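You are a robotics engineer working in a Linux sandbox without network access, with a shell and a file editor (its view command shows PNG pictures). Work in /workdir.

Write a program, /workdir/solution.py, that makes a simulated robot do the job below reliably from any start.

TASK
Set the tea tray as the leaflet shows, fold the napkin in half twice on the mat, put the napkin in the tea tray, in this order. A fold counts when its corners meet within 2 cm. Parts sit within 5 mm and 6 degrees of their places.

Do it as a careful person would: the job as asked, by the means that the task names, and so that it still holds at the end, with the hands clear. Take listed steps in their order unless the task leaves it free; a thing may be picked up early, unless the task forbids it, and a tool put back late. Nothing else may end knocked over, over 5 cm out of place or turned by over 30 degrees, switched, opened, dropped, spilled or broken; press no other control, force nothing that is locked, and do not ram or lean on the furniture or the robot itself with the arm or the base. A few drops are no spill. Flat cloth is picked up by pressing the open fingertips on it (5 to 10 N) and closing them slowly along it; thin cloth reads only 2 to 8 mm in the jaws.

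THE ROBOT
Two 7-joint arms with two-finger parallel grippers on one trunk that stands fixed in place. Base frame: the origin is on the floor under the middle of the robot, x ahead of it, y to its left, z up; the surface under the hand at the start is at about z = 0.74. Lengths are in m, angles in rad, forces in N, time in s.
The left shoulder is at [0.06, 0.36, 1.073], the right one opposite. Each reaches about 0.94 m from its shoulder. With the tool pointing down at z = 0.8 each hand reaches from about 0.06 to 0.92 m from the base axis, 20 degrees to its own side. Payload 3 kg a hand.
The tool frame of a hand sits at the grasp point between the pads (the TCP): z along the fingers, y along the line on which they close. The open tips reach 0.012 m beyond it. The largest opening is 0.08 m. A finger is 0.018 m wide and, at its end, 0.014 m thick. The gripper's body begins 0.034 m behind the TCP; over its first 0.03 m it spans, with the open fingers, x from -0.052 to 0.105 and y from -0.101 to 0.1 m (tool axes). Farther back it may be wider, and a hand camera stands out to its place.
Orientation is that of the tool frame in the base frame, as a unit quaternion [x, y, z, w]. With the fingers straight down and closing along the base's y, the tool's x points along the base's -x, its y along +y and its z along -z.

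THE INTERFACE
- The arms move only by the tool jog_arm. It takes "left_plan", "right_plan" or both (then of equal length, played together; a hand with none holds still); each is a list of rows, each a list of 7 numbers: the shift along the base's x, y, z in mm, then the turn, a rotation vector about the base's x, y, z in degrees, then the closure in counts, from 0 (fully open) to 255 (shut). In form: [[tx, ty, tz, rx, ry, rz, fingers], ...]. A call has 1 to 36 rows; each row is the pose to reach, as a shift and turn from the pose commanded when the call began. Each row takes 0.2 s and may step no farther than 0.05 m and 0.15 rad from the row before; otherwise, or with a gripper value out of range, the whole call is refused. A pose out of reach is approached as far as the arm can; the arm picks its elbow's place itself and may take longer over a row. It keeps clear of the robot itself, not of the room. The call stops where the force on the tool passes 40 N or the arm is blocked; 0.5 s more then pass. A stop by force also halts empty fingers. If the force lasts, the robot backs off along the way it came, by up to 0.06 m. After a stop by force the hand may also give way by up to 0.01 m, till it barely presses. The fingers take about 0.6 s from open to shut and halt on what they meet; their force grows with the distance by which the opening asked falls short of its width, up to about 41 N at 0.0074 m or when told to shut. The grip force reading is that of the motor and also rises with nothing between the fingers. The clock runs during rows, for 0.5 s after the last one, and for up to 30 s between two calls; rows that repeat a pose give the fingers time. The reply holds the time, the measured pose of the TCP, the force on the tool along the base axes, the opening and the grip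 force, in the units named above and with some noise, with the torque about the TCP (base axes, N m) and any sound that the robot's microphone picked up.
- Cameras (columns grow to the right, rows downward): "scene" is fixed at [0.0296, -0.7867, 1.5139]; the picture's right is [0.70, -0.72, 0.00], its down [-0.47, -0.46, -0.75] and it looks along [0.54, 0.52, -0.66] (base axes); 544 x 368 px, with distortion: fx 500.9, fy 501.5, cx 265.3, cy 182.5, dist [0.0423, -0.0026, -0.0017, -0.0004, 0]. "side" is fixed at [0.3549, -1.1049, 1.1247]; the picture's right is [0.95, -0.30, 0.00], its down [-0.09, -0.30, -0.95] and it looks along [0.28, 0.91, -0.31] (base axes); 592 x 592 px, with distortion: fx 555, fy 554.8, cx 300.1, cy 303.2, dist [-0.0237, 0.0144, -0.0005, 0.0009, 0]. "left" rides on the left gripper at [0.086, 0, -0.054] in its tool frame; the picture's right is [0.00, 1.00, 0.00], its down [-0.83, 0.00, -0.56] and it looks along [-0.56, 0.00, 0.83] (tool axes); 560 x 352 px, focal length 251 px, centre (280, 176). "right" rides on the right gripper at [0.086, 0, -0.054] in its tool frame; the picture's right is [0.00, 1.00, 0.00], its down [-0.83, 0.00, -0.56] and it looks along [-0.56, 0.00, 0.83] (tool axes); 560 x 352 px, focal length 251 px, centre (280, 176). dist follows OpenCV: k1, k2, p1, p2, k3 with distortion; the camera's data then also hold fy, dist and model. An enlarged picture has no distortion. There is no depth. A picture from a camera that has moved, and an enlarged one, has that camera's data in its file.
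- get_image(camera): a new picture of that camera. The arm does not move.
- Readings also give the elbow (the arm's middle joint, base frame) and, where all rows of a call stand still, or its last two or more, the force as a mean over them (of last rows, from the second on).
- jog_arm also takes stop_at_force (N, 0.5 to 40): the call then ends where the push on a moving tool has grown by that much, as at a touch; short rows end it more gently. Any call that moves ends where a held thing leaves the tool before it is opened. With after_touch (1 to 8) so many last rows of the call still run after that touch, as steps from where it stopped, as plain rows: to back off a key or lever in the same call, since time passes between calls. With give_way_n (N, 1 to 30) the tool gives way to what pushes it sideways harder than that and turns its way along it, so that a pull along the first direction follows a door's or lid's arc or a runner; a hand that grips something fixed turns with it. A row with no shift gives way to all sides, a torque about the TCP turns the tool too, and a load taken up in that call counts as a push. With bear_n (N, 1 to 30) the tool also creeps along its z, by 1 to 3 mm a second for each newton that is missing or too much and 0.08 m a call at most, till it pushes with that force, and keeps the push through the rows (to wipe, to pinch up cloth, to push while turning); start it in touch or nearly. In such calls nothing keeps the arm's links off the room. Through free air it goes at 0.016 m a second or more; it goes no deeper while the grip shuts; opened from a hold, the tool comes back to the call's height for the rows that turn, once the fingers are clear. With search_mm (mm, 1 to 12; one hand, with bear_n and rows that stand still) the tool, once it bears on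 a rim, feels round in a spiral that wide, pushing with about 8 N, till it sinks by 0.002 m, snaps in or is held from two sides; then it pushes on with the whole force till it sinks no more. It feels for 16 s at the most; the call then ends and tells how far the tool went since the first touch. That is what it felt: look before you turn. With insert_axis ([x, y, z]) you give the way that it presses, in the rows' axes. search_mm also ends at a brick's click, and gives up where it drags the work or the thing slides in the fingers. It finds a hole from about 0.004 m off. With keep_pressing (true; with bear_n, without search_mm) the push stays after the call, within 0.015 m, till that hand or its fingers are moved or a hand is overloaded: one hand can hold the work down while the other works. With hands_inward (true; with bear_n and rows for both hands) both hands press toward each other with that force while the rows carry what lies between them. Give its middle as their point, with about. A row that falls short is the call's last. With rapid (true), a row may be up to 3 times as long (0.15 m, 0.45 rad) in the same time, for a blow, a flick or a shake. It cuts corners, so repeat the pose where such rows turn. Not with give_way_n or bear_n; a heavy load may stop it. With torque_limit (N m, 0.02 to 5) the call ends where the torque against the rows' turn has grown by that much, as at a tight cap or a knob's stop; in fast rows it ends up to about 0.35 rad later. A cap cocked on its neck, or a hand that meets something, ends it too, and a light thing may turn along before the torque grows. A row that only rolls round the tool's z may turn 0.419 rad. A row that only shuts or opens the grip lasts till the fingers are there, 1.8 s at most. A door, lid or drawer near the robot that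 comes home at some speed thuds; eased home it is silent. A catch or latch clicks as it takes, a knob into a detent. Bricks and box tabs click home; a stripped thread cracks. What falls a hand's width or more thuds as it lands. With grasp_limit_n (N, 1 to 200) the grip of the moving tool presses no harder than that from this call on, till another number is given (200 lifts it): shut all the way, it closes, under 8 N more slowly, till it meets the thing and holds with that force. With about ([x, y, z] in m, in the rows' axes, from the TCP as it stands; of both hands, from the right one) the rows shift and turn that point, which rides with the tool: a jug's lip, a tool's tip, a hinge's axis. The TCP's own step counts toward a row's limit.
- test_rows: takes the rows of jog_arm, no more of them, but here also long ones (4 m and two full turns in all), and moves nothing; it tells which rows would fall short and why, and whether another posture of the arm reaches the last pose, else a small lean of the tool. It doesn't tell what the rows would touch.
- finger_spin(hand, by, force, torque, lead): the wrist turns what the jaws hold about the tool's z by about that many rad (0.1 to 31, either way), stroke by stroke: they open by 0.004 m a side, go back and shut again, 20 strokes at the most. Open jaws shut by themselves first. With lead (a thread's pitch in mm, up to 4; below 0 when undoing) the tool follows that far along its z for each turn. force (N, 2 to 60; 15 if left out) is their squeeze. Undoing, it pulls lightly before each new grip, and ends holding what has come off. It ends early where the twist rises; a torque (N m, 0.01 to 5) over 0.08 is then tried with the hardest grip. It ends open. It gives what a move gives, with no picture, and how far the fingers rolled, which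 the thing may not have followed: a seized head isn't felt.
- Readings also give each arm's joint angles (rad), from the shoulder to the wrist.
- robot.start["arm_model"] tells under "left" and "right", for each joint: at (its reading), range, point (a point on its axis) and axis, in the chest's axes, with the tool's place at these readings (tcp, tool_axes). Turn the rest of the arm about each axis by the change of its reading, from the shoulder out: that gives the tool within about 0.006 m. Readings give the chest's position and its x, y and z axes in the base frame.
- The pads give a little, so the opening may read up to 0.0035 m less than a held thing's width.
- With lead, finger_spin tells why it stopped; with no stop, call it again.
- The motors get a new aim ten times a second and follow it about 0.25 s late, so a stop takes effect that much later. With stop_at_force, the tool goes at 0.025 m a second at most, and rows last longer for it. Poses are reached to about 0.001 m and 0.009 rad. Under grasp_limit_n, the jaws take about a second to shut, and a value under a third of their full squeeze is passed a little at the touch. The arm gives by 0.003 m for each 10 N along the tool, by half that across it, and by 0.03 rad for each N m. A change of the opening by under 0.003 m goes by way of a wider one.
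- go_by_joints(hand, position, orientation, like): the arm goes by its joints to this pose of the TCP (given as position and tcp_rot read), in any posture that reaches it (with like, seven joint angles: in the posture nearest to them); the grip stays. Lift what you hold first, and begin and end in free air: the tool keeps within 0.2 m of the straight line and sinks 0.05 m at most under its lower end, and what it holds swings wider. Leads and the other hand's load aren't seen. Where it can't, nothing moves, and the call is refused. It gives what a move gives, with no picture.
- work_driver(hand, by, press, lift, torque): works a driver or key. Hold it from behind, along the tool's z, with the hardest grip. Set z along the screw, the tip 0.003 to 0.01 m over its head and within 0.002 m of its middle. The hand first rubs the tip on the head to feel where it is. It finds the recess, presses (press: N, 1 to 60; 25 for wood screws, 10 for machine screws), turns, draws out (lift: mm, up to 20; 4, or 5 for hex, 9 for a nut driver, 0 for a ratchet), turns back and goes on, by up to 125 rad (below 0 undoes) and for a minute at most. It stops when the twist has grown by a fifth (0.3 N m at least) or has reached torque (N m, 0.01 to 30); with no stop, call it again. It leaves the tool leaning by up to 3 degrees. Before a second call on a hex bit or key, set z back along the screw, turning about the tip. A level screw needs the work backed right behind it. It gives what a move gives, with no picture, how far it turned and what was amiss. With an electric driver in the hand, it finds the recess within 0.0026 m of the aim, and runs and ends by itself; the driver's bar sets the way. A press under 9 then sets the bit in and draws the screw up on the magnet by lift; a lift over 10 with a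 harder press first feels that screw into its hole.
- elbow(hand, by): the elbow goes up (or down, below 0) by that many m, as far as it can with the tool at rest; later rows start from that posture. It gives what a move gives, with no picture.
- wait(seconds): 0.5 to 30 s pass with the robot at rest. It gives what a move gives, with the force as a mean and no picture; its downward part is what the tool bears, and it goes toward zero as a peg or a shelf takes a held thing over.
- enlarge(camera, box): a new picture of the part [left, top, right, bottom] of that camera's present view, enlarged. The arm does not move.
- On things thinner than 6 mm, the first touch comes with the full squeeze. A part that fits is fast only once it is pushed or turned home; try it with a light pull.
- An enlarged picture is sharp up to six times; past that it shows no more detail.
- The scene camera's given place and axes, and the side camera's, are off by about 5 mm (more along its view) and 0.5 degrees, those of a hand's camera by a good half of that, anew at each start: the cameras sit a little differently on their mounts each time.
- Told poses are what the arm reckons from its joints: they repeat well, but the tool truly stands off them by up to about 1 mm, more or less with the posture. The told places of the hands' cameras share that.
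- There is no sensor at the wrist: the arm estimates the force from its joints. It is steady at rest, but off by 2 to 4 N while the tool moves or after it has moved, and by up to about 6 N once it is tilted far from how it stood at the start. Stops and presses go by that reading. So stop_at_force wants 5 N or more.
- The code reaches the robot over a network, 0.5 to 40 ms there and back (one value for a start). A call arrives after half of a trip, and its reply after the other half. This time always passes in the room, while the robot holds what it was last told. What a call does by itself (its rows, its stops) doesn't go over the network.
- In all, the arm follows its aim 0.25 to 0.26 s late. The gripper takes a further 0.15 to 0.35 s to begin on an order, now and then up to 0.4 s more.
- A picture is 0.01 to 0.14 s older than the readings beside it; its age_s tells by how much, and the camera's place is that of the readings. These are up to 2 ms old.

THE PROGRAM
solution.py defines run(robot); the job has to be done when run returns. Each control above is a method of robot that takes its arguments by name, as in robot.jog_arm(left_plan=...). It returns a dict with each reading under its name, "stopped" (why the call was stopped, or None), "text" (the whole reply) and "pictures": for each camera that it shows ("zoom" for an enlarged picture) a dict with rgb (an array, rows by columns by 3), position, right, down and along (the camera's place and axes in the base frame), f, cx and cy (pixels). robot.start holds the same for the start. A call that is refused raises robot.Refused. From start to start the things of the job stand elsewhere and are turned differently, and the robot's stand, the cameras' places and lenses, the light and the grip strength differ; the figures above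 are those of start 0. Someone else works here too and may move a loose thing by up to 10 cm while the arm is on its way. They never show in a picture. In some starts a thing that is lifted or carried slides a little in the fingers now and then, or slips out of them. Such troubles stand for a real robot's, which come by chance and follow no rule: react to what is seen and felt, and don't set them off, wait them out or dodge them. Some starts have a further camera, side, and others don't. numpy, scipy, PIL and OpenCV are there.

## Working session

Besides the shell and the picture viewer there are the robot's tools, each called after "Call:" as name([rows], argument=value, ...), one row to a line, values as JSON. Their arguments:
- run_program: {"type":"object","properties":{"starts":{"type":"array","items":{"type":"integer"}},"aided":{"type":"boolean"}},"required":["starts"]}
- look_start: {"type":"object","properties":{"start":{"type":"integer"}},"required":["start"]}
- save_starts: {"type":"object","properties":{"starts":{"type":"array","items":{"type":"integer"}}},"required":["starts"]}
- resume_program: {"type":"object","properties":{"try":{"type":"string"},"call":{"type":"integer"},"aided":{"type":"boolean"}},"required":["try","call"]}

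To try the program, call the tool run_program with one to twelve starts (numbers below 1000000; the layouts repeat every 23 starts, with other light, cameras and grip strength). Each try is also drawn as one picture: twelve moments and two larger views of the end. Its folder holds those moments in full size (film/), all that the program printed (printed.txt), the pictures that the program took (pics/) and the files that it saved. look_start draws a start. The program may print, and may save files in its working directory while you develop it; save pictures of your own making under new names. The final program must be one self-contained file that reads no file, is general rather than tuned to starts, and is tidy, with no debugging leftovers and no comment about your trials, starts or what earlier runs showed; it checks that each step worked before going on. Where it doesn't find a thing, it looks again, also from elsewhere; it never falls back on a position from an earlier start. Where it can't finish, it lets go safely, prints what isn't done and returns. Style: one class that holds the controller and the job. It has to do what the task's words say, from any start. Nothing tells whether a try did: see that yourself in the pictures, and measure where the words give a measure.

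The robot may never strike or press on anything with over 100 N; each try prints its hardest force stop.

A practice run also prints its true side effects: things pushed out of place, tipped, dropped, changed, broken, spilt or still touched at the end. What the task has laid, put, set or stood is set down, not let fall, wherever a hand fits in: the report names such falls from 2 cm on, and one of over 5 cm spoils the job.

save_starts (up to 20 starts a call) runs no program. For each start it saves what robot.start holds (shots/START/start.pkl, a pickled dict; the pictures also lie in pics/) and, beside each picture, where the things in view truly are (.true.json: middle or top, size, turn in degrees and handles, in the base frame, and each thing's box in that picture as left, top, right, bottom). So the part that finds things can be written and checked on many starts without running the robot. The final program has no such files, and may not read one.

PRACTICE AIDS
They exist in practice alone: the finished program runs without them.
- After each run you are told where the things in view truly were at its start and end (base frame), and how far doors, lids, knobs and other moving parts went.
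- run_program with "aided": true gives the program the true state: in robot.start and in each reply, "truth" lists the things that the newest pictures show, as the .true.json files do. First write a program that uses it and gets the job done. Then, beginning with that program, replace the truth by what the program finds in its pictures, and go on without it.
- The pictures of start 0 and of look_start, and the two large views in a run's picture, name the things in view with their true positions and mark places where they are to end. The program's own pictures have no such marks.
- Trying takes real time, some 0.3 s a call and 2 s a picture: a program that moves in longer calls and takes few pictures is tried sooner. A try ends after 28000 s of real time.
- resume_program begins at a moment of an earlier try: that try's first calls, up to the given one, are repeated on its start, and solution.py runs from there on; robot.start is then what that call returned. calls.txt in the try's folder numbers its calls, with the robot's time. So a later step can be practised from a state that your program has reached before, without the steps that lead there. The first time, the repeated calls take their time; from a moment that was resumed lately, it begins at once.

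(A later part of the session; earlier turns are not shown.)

View /workdir/dev/a.png

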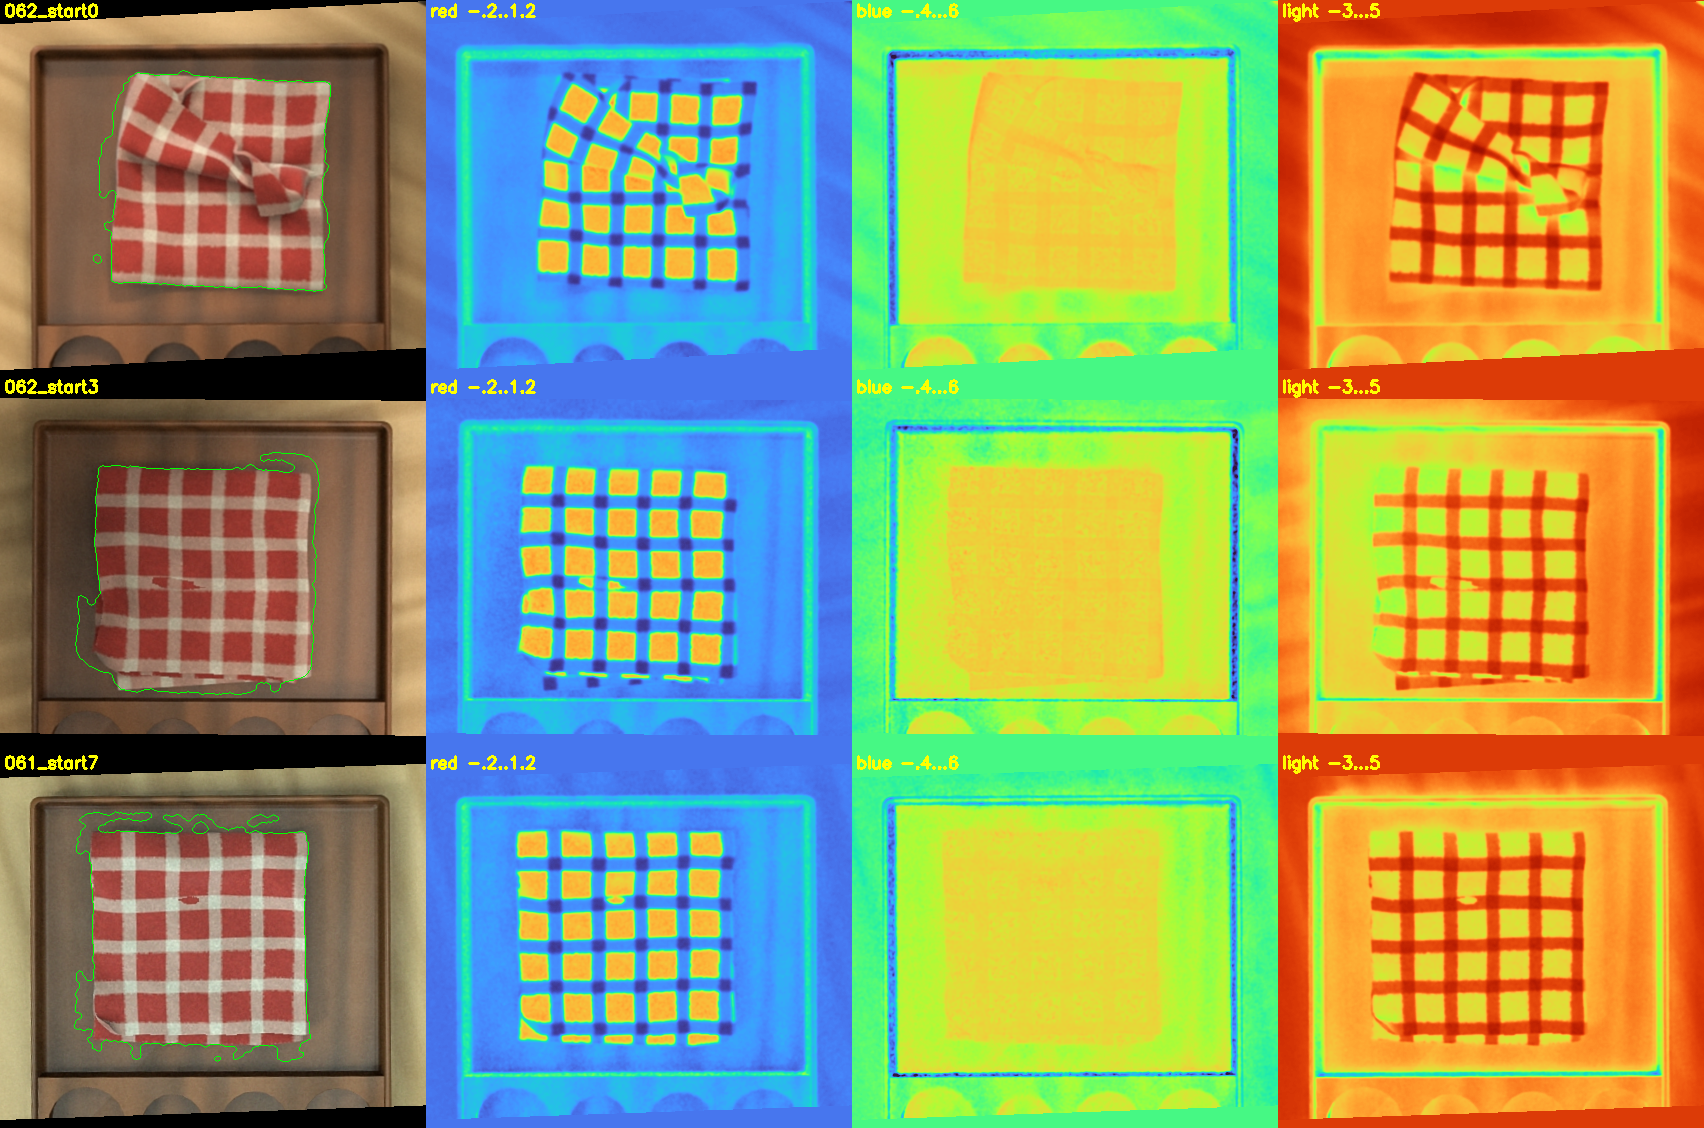

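```bash
cd /workdir; wc -l src/*.py; cat src/1_head.py src/2_motion.py
```

```text
   153 src/1_head.py
   246 src/2_motion.py
   127 src/3_see.py
   276 src/4_survey.py
   231 src/5_tins.py
   182 src/6_cloth_see.py
   146 src/7_cloth.py
   163 src/7_fold.py
   192 src/8_run.py
  1716 total
"""Sets the tea tray, folds the napkin in half twice on the mat and lays it in the tray.

A pose is [x, y, z, yaw, lean x, lean y, opening] in metres, degrees and millimetres. The yaw points
away from the hand's camera, the fingers close across it, and the lean is the way they point.
Colours are log ratios (red/green, blue/green, brightness) measured against the table's wood.
"""
import itertools

import cv2
import numpy as np
from scipy import ndimage, optimize, signal
from scipy.spatial.transform import Rotation

HANDS = ("left", "right")
SIDE = {"left": 1, "right": -1}
OTHER = {"left": "right", "right": "left"}
UP = np.array([0.0, 0.0, 1.0])
FELL_SHORT = "the arm fell short"

SHOULDER = {hand: np.array([0.06, 0.36 * SIDE[hand], 1.073]) for hand in HANDS}
UPPER_ARM, FOREARM, TOOL_LENGTH, WRIST_OFFSET = 0.3266, 0.3928, 0.207, 0.088
CAMERA_PLACE = np.array([0.086, 0.0, -0.054])
CAMERA_AXES = np.array([[0, 1, 0], [-0.826, 0, -0.563], [-0.563, 0, 0.826]]).T
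# Balls (x, y, z, radius) in tool axes that stand for one shut finger and for the rest of the hand.
FINGER_BALLS = np.array([[0, 0.007, 0.003, 0.010], [0, 0.014, -0.010, 0.012],
                         [0, 0.024, -0.022, 0.015], [0, 0.038, -0.038, 0.018]])
HAND_BALLS = np.array([[0, y, -0.066, 0.032] for y in (-0.07, -0.035, 0, 0.035, 0.07)]
                      + [[-0.03, 0, -0.056, 0.022], [0.082, 0, -0.059, 0.025], [0.05, 0, -0.075, 0.03],
                         [0, 0, -0.13, 0.06], [0, 0, -0.19, 0.055], [0, 0, -0.245, 0.05]])
FINGERS = 2 * len(FINGER_BALLS)

TABLE_Z, MAT_Z, TRAY_FLOOR_Z, POCKET_RIM_Z, TRAY_RIM_Z = 0.740, 0.743, 0.746, 0.760, 0.762
LEAFLET_TOP_Z, LEAFLET_DEPTH, LEAFLET_SLOPE = 1.005, 0.195, np.radians(29)
MAT_HALF, TRAY_HALF = np.array([0.185, 0.25]), np.array([0.15, 0.14])
COMPARTMENT, COMPARTMENT_HALF = np.array([-0.038, 0.0]), np.array([0.105, 0.133])
NAPKIN, PLAID, CLOTH_Z, CELL = 0.33, 0.033, 0.745, 0.0015
MAT_COLOUR, PAPER_COLOUR = np.array([-0.28, 0.38]), np.array([-0.12, 0.22])
# The parts in the leaflet's order: radius, height and the pocket's place in the tray.
PARTS = {"tea caddy": (0.0275, 0.073, (0.107, 0.0986)),
         "sugar tin": (0.0255, 0.055, (0.107, 0.0335)),
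         "milk powder tin": (0.0235, 0.051, (0.107, -0.0304)),
         "enamel cup": (0.0295, 0.062, (0.107, -0.0968))}
PART_COLOURS = dict(zip(PARTS, np.array([[-0.9, -0.1], [0.08, -1.4], [-0.12, 0.22], [1.1, 0.05]])))

# The ways to lift the napkin and lay it down, each in a frame whose x is the way that it is drawn.
# holds: y and yaw of the hands; way: their x and height; covers: the cloth's x range and half width;
# then: the next way, with its grips (x, y, yaw); depths: how far inside the edge the fingertips bear;
# sweep: the fingers close across the edge, toward the inner one; thin, thick: bounds of a sound grip's width.
PINCH_Z, TILTS = 0.758, (0, 11, 22, -12, -24, -32)
LAY = dict(opening=44, sweep=False, tilts=(TILTS, TILTS), flips=(0, 180), exact=True, press=False, leave=0.0, speed=0.08,
           thin=(0.0008, 0.0008), thick=0.0045, widen=-0.001, depths=None)
ROUGH = dict(LAY, opening=46, exact=False, speed=0.15, thick=0.02, widen=1.0)
LAYS = {
    "rope": dict(ROUGH, holds=((0, 180),), way=((-0.43, 1.19), (-0.34, 1.08), (-0.04, 0.79), (0, 0.77)),
                 covers=(-0.43, 0.03, 0.07), then=("triangle", (0, 0, 180), (-0.39, 0, 0))),
    "triangle": dict(ROUGH, holds=((0.185, -90), (-0.185, 90)), way=((-0.27, 1.01), (-0.2, 0.94), (0, 0.77)),
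                     covers=(-0.22, 0.01, 0.21), then=("sheet", (-0.19, 0, 0), (0, 0.185, -90))),
    "sheet": dict(ROUGH, holds=((0.125, -135), (-0.125, 135)), way=((-0.345, 1.08), (-0.29, 1.03), (-0.24, 0.99), (0, 0.77)),
                  press=True, covers=(-0.29, 0.03, 0.165), then=("first", (-0.13, 0.143, -90), (-0.13, -0.143, 90))),
    "square": dict(ROUGH, holds=((0.138, -90), (-0.138, 90)), way=((-0.35, 1.08), (-0.3, 1.03), (-0.25, 0.99), (0, 0.77)),
                   press=True, opening=40, widen=0.006, covers=(-0.3, 0.025, 0.165), speed=0.12,
                   then=("first", (-0.14, 0.143, -90), (-0.14, -0.143, 90))),
    "corner": dict(ROUGH, holds=((0, 90),), way=((-0.035, 0.84), (-0.025, 0.82), (0, 0.766)), covers=None, opening=36, speed=0.1),
    "first": dict(LAY, holds=((0.142, -90), (-0.142, 90)), way=((-0.195, 0.925), (-0.12, 0.868), (0, 0.765)),
                  covers=(-0.16, 0.01, 0.165), then=("second", (0, 0, 180), (-0.153, 0, 0))),
    "second": dict(LAY, holds=((0.079, -90), (-0.079, 90)), way=((-0.22, 0.93), (-0.17, 0.89), (-0.045, 0.785), (0, 0.77)),
                   covers=(-0.16, 0.01, 0.085), then=("carry", (-0.015, 0, 90)), leave=0.012, speed=0.07, flips=(0,),
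                   tilts=((12, 4, -4, -12, 20), (16, 21, 11, 8)), depths=(0.008, 0.0045), thin=(0.0008, 0.0022), thick=0.006),
    "carry": dict(LAY, holds=((0, 90),), way=((-0.2, 0.99), (-0.2, 0.925), (-0.14, 0.875), (-0.04, 0.79), (0, 0.768)),
                  covers=(-0.145, 0.025, 0.085), then=None, opening=44, sweep=True, leave=0.022, speed=0.07,
                  depths=(0.029,), thin=(0.0024,), thick=0.005),
}


def vec(*values):
    return np.array(values, float)


def length(v):
    return np.linalg.norm(v, axis=-1)


def normed(v):
    return v / np.maximum(length(v), 1e-9)[..., None]


def unit(degrees):
    return np.stack([np.cos(np.radians(degrees)), np.sin(np.radians(degrees))], -1)


def heading(v):
    return np.degrees(np.arctan2(v[..., 1], v[..., 0]))


def wrap(value, centre=0.0, period=360.0):
    return (value - centre + period / 2) % period - period / 2 + centre


def axes(degrees):
    """Rows: the direction at that angle and the one a quarter turn to its left."""
    return np.array([unit(degrees), unit(degrees + 90)])


def at_height(xy, z):
    xy = np.asarray(xy, float)
    return np.concatenate([xy[..., :2], np.broadcast_to(z, xy.shape[:-1])[..., None]], -1)


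def pose(xy, z, yaw=0.0, lean=(0.0, 0.0), opening=80.0):
    """One pose, or an array of them where the arguments are arrays."""
    xy, lean = np.asarray(xy, float), np.asarray(lean, float)
    return np.stack(np.broadcast_arrays(xy[..., 0], xy[..., 1], z, yaw, lean[..., 0], lean[..., 1], opening), -1)


def shifted(poses, xy=(0.0, 0.0), z=0.0, opening=None):
    if opening is None:
        return poses + pose(xy, z, opening=0.0)
    return poses * (np.arange(7) < 6) + pose(xy, z, opening=opening)


def placed(frames, local):
    """Places (x, y, yaw) that are given in the frames (x, y, yaw), in the base frame."""
    frames, local = np.asarray(frames, float), np.asarray(local, float)
    xy = frames[..., :2] + local[..., :1] * unit(frames[..., 2]) + local[..., 1:2] * unit(frames[..., 2] + 90)
    return at_height(xy, frames[..., 2] + local[..., 2])


def pick_along(values, index):
    """From the last axis but one of the values, the entries that the index names."""
    return np.take_along_axis(values, index[..., None, None], -2)[..., 0, :]


def grid(*ranges):
    """Every combination of the given values, as one flat array for each of them."""
    return [g.ravel() for g in np.meshgrid(*ranges, indexing="ij")]


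class TeaTrayJob:
    """The controller of both arms and their cameras, and the job that they do."""

    def __init__(self, robot):
        self.robot = robot
        self.now = dict(robot.start)
        self.aim = {hand: pose((0, 0), 0) for hand in HANDS}
        self.load = {hand: None for hand in HANDS}
        self.mount = {hand: np.zeros(6) for hand in HANDS}
        self.wood = {}
        self.table = self.mat = self.mat_half = self.leaflet = self.tray = self.wall = self.tray_hand = None
        self.parts, self.best_sites = {}, {}
        self.napkin = np.zeros((0, 2))
        for hand in HANDS:
            self.aim[hand] = self.measured(hand)

    # ---------------------------------------------------------------- moving

    def call(self, control, **arguments):
        reply = getattr(self.robot, control)(**arguments)
        self.now.update(reply)
        return reply

    @staticmethod
    def tilt(poses):
        return Rotation.from_rotvec(np.stack([poses[..., 5], -poses[..., 4], 0 * poses[..., 4]], -1), degrees=True)

    def turn(self, poses):
        spin = Rotation.from_rotvec(poses[..., 3, None] * UP, degrees=True)
        return self.tilt(poses) * spin * Rotation.from_quat([0, 1, 0, 0])

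    def measured(self, hand):
        x, _, z = Rotation.from_quat(self.now[hand + "_tcp_rot"]).as_matrix().T
        place = self.now[hand + "_position"]
        result = pose(place, place[2], 0, normed(z[:2]) * np.degrees(np.arccos(min(1, -z[2]))), self.aim[hand][6])
        result[3] = wrap(heading(-self.tilt(result).inv().apply(x)), self.aim[hand][3])
        return result

    def width(self, hand):
        return self.now[hand + "_gripper_width"]

    @staticmethod
    def rows(start, ways, speed, spin=36.0):
        """Cuts the ways of the hands into rows of 0.2 s; all hands pass their n-th pose together."""
        keys = {hand: np.array([start[hand], *way]) for hand, way in ways.items()}
        steps = np.diff(list(keys.values()), axis=1)
        lasts = np.maximum(length(steps[..., :3]) / speed, length(steps[..., 3:6]) / spin).max(0)
        times = np.r_[0, np.cumsum(np.maximum(lasts, 0.1))]
        count = int(np.ceil(times[-1] / 0.2))
        moments = np.arange(1, count + 1) / count * times[-1]
        return {hand: np.array([np.interp(moments, times, column) for column in key.T]).T for hand, key in keys.items()}

    def play(self, rows, **options):
        """Plays rows of poses; returns why they were stopped, or None."""
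        count = len(next(iter(rows.values())))
        for first in range(0, count, 36):
            plans = {}
            for hand, poses in rows.items():
                poses = poses[first:first + 36]
                step = poses[0] - self.measured(hand)
                if length(step[:3]) > 0.049 or length(step[3:6]) > 8.4:
                    self.aim.update({hand: self.measured(hand) for hand in rows})
                    return FELL_SHORT
                turns = self.turn(poses) * Rotation.from_quat(self.now[hand + "_tcp_rot"]).inv()
                plans[hand + "_plan"] = np.c_[1000 * (poses[:, :3] - self.now[hand + "_position"]),
                                              turns.as_rotvec(degrees=True),
                                              np.round(255 * (1 - np.clip(poses[:, 6], 0, 80) / 80))].tolist()
                self.aim[hand] = poses[-1].copy()
            stopped = self.call("jog_arm", **plans, **options)["stopped"]
            for hand in rows:
                actual = self.measured(hand)
                miss = actual - self.aim[hand]
                if stopped or "bear_n" in options or length(miss[:3]) > 0.004 or length(miss[3:6]) > 1.2:
                    self.aim[hand] = actual
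                if "bear_n" not in options and (length(miss[:3]) > 0.015 or length(miss[3:6]) > 6):
                    stopped = stopped or FELL_SHORT
            if stopped:
                return stopped
        return None

    def move(self, ways, speed=0.21, **options):
        return self.play(self.rows(self.aim, ways, speed), **options)

    def set_fingers(self, openings, **options):
        self.play({hand: np.array([shifted(self.measured(hand), opening=opening)] * 2)
                   for hand, opening in openings.items()}, **options)

    def touch(self, hand, lowest, force=6.0):
        """Lowers the hand till it meets something; tells whether it did."""
        goal = shifted(self.aim[hand], z=lowest - self.aim[hand][2])
        return bool(self.move({hand: [goal]}, 0.018, stop_at_force=force))

    def rise(self, hands, by=0.08):
        self.move({hand: [self.within_reach(hand, shifted(self.aim[hand], z=by))] for hand in hands}, 0.12)

    # ---------------------------------------------------------------- keeping clear

    def arm(self, hand, poses):
        """The arm at each of the poses: centres and radii of its balls, and how far its joints are from their ends."""
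        shape, poses = poses.shape[:-1], poses.reshape(-1, 7)
        tool = self.turn(poses).as_matrix()
        local = np.tile(np.r_[FINGER_BALLS, FINGER_BALLS, HAND_BALLS], (len(poses), 1, 1))
        local[:, :FINGERS, 1] += np.maximum(poses[:, 6:] / 2000, PARTS[self.load[hand]][0] if self.load[hand] else 0)
        local[:, :FINGERS // 2, 1] *= -1
        centres = poses[:, None, :3] + local[..., :3] @ tool.transpose(0, 2, 1)

        along = tool[:, :, 2]
        flange = poses[:, :3] - TOOL_LENGTH * along
        forearm = normed((flange - SHOULDER[hand]) * [1, 1, 0])
        for _ in range(3):
            outward = normed(forearm - along * (forearm * along).sum(1, keepdims=True))
            wrist = flange - WRIST_OFFSET * outward
            span = wrist - SHOULDER[hand]
            reach, level = length(span), normed(span * [1, 1, 0])
            opened = np.clip((UPPER_ARM ** 2 + reach ** 2 - FOREARM ** 2) / (2 * UPPER_ARM * reach), -1, 1)
            raised = (np.arcsin(span[:, 2] / reach) + np.arccos(opened))[:, None]
            elbow = SHOULDER[hand] + UPPER_ARM * (level * np.cos(raised) + UP * np.sin(raised))
            slope = np.arctan2((wrist - elbow)[:, 2], ((wrist - elbow) * level).sum(1)) - np.radians(12.1)
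            forearm = level * np.cos(slope)[:, None] + UP * np.sin(slope)[:, None]
        across, swing = np.cross(UP, level), np.maximum(0.088, 0.056 - 0.55 * UPPER_ARM * np.cos(raised))
        links = [elbow + share * (wrist - elbow) + side * half * across for side in (-1, 1)
                 for share, half in ((0, swing), (0.33, 0.06), (0.66, 0.035), (1, 0.035))]
        links += [(elbow + SHOULDER[hand]) / 2] + [elbow - 0.02 * UP + side * 0.05 * across for side in (-1, 1)]

        twist = SIDE[hand] * (poses[:, 3] - heading(self.tilt(poses).inv().apply(outward)))
        bend = np.degrees(np.arccos(np.clip((forearm * along).sum(1), -1, 1)))
        inward = np.degrees(slope - np.arctan2(along[:, 2], (along * level).sum(1)))
        angles = np.minimum.reduce([twist + 203, 113 - twist, bend - 9, inward + 3])
        joints = np.minimum.reduce([0.712 - reach, reach - 0.215, 0.002 * angles])
        radii = np.r_[local[0, :, 3], np.full(len(links), 0.062)]
        return np.concatenate([centres, np.stack(links, 1)], 1).reshape(*shape, -1, 3), radii, joints.reshape(shape)

    @staticmethod
    def outside(*distances):
        """Distance from a body, given the distances beyond its faces, which meet at right angles."""
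        distances = np.array(np.broadcast_arrays(*distances))
        return np.sqrt((np.maximum(distances, 0) ** 2).sum(0)) + np.minimum(distances.max(0), 0)

    def room(self, points, skip=()):
        """Distance of the points from the wall, the leaflet, the tray and the parts."""
        gaps = [np.full(points.shape[:-1], 1.0)]
        if self.wall is not None:
            gaps.append(abs(self.wall) - np.sign(self.wall) * points[..., 1])
        if self.leaflet is not None:
            front, side = np.moveaxis((points[..., :2] - self.leaflet[:2]) @ axes(self.leaflet[2]).T, -1, 0)
            face = front * np.cos(LEAFLET_SLOPE) + (points[..., 2] - TABLE_Z) * np.sin(LEAFLET_SLOPE)
            section = np.maximum.reduce([face, -front - LEAFLET_DEPTH, points[..., 2] - LEAFLET_TOP_Z])
            gaps.append(self.outside(section, abs(side) - self.leaflet[3]) - 0.004)
        if self.tray is not None and "tray" not in skip:
            local = (points[..., :2] - self.tray[:2]) @ axes(self.tray[2]).T
            beyond, hollow = abs(local) - TRAY_HALF, (COMPARTMENT_HALF - abs(local - COMPARTMENT)).min(-1)
            gaps.append(np.maximum(self.outside(beyond[..., 0], beyond[..., 1], points[..., 2] - TRAY_RIM_Z), hollow))
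        for name, foot in self.parts.items():
            if name not in skip and name not in self.load.values():
                radius, height, _ = PARTS[name]
                gaps.append(self.outside(length(points[..., :2] - foot[:2]) - radius, points[..., 2] - foot[2] - height))
        return np.min(gaps, 0)

    @staticmethod
    def between(*arms):
        """The least distance between two arms."""
        (a, b), radii = (arm[0].astype(np.float32) for arm in arms), arms[0][1]
        radii = (radii + np.interp(radii, (0.032, 0.05, 0.06, 0.062), (0, 0.015, 0.015, 0.025))).astype(np.float32)
        squares = (a * a).sum(-1)[..., None] + (b * b).sum(-1)[..., None, :] - 2 * a @ np.swapaxes(b, -1, -2)
        return (np.sqrt(np.maximum(squares, 0)) - (radii[:, None] + radii)).min((-1, -2))

    def slack(self, poses, skip=(), apart=0.0):
        """For poses of one hand or of both, the least room that is left, in metres; below zero they can't be taken."""
        arms = [self.arm(hand, own) for hand, own in poses.items()]
        gaps = [self.between(*arms) - apart] if len(arms) == 2 else []
        for centres, radii, joints in arms:
            floor = (centres[..., FINGERS:, 2] - radii[FINGERS:]).min(-1) - MAT_Z
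            gaps += [joints, floor + 0.008, (self.room(centres, skip) - radii).min(-1)]
        return np.min(np.broadcast_arrays(*gaps), 0)

    def within_reach(self, hand, wanted):
        """The pose, moved toward the shoulder or away from it as far as the arm needs."""
        inward = normed(SHOULDER[hand][:2] - wanted[:2])
        steps = np.linspace(-0.12, 0.12, 25)
        options = shifted(wanted, steps[:, None] * inward)
        return options[np.argmax(np.minimum(self.arm(hand, options)[2], 0.008) - 0.1 * abs(steps))]

    def rest(self, hand):
        """Where an idle hand waits; near the wall it is farther ahead, since the drawn-back elbow swings out."""
        ahead = np.interp(self.wall * SIDE[hand], (0.55, 0.64), (0.55, 0.47)) if self.wall * SIDE[hand] > 0 else 0.47
        return pose((ahead, 0.33 * SIDE[hand]), 1.12, -45 * SIDE[hand], opening=self.aim[hand][6])

    def aside(self, hand, poses):
        """A waiting place that keeps the hand out of the way while the other takes these poses."""
        x, y, z = grid((0, -0.1, 0.1), vec(0, 0.1, 0.2) * SIDE[hand], (0, 0.08))
        options = shifted(self.rest(hand), np.c_[x, y], z)
        room = self.between(self.arm(hand, options[:, None]), self.arm(OTHER[hand], poses)).min(1)
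        worth = np.minimum(room, 0.06) + 2 * np.minimum(self.slack({hand: options}), 0.03) - 0.04 * length(np.c_[x, y, z])
        return options[np.argmax(worth)]

    def separate(self):
        """Moves arms that stand in each other's way apart, a step at a time."""
        x, y, z = grid(*[(0, -0.03, 0.03)] * 3)
        for hand in HANDS * 4:
            options = shifted(self.aim[hand], np.c_[x, y], np.maximum(z, min(0.9 - self.aim[hand][2], 0)))
            room = self.between(self.arm(hand, options), self.arm(OTHER[hand], self.aim[OTHER[hand]]))
            if room[0] > 0.03:
                return
            self.move({hand: [options[np.argmax(room + 2 * np.minimum(self.slack({hand: options}), 0.005))]]}, 0.08)

    def route(self, goals, low):
        """The quickest clear way to the goals that goes sideways no lower than `low`, as stages of ways; or None."""
        def arch(hand, height, by_rest):
            start, goal = self.aim[hand], goals[hand]
            if length(goal[:2] - start[:2]) < 0.015 and abs(goal[3] - start[3]) < 10 and height == low:
                return [start, (start + goal) / 2, goal, goal]
            ends = [self.within_reach(hand, shifted(end, z=height - end[2])) if end[2] < height else end
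                    for end in (start, goal)]
            middle = self.rest(hand) if by_rest else self.within_reach(hand, (ends[0] + ends[1]) / 2)
            return [ends[0], middle, ends[1], goal]

        orders = [[list(goals)]] + ([[[hand], [OTHER[hand]]] for hand in HANDS] if len(goals) == 2 else [])
        ends = {hand: np.array([self.aim[hand], goals.get(hand, self.aim[hand])]) for hand in HANDS}
        wanted = min(0.02, self.slack(ends).min() - 0.002)
        options = []
        for by_rest, height, order in itertools.product((False, True), (low, 0.92, 1.0, 1.07, 1.15), orders):
            place, least, count = dict(self.aim), 1.0, 0
            stages = [{hand: arch(hand, max(height, low), by_rest) for hand in group} for group in order]
            for ways in stages:
                rows = self.rows(place, ways, 0.1, 25)
                least = min(least, self.slack({**place, **rows}).min())
                count += len(next(iter(rows.values())))
                place.update({hand: way[-1] for hand, way in ways.items()})
            options.append((count + 6000 * max(0, wanted - least), least, stages))
            if least >= wanted:
                break
        _, least, stages = min(options, key=lambda option: option[0])
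        return stages if least > min(wanted, 0) - 0.006 else None

    def travel(self, goals, speed=0.21, low=0.85):
        """Takes the hands to their goals; an idle hand that is in the way steps aside. Tells whether they got there."""
        for _ in range(3):
            stages = self.route(goals, low)
            stopped = next(filter(None, (self.move(ways, speed) for ways in stages)), None) if stages else FELL_SHORT
            if not stopped:
                for hand in goals:
                    self.untwist(hand)
                return True
            self.separate()
            if "force" in stopped or "blocked" in stopped:
                break
            for hand in set(HANDS) - set(goals):
                goals = {**goals, hand: self.aside(hand, np.array([self.aim[OTHER[hand]], goals[OTHER[hand]]]))}
        return False

    def untwist(self, hand):
        """Brings the elbow of a raised and empty arm back up where the first and third joints have wound apart."""
        joints = vec(*self.now[hand + "_joint angles"])
        if abs(joints[2]) > 0.4 and self.aim[hand][2] > 1.0 and self.aim[hand][6] > 0:
            like = joints * [0, 1, 0, 1, 0, 1, 1]
            like[0] = np.radians(heading(self.aim[hand] - np.r_[SHOULDER[hand], np.zeros(4)]))
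            try:
                self.call("go_by_joints", hand=hand, position=self.now[hand + "_position"],
                          orientation=self.now[hand + "_tcp_rot"], like=like.tolist())
            except self.robot.Refused:
                self.call("elbow", hand=hand, by=0.1)
```

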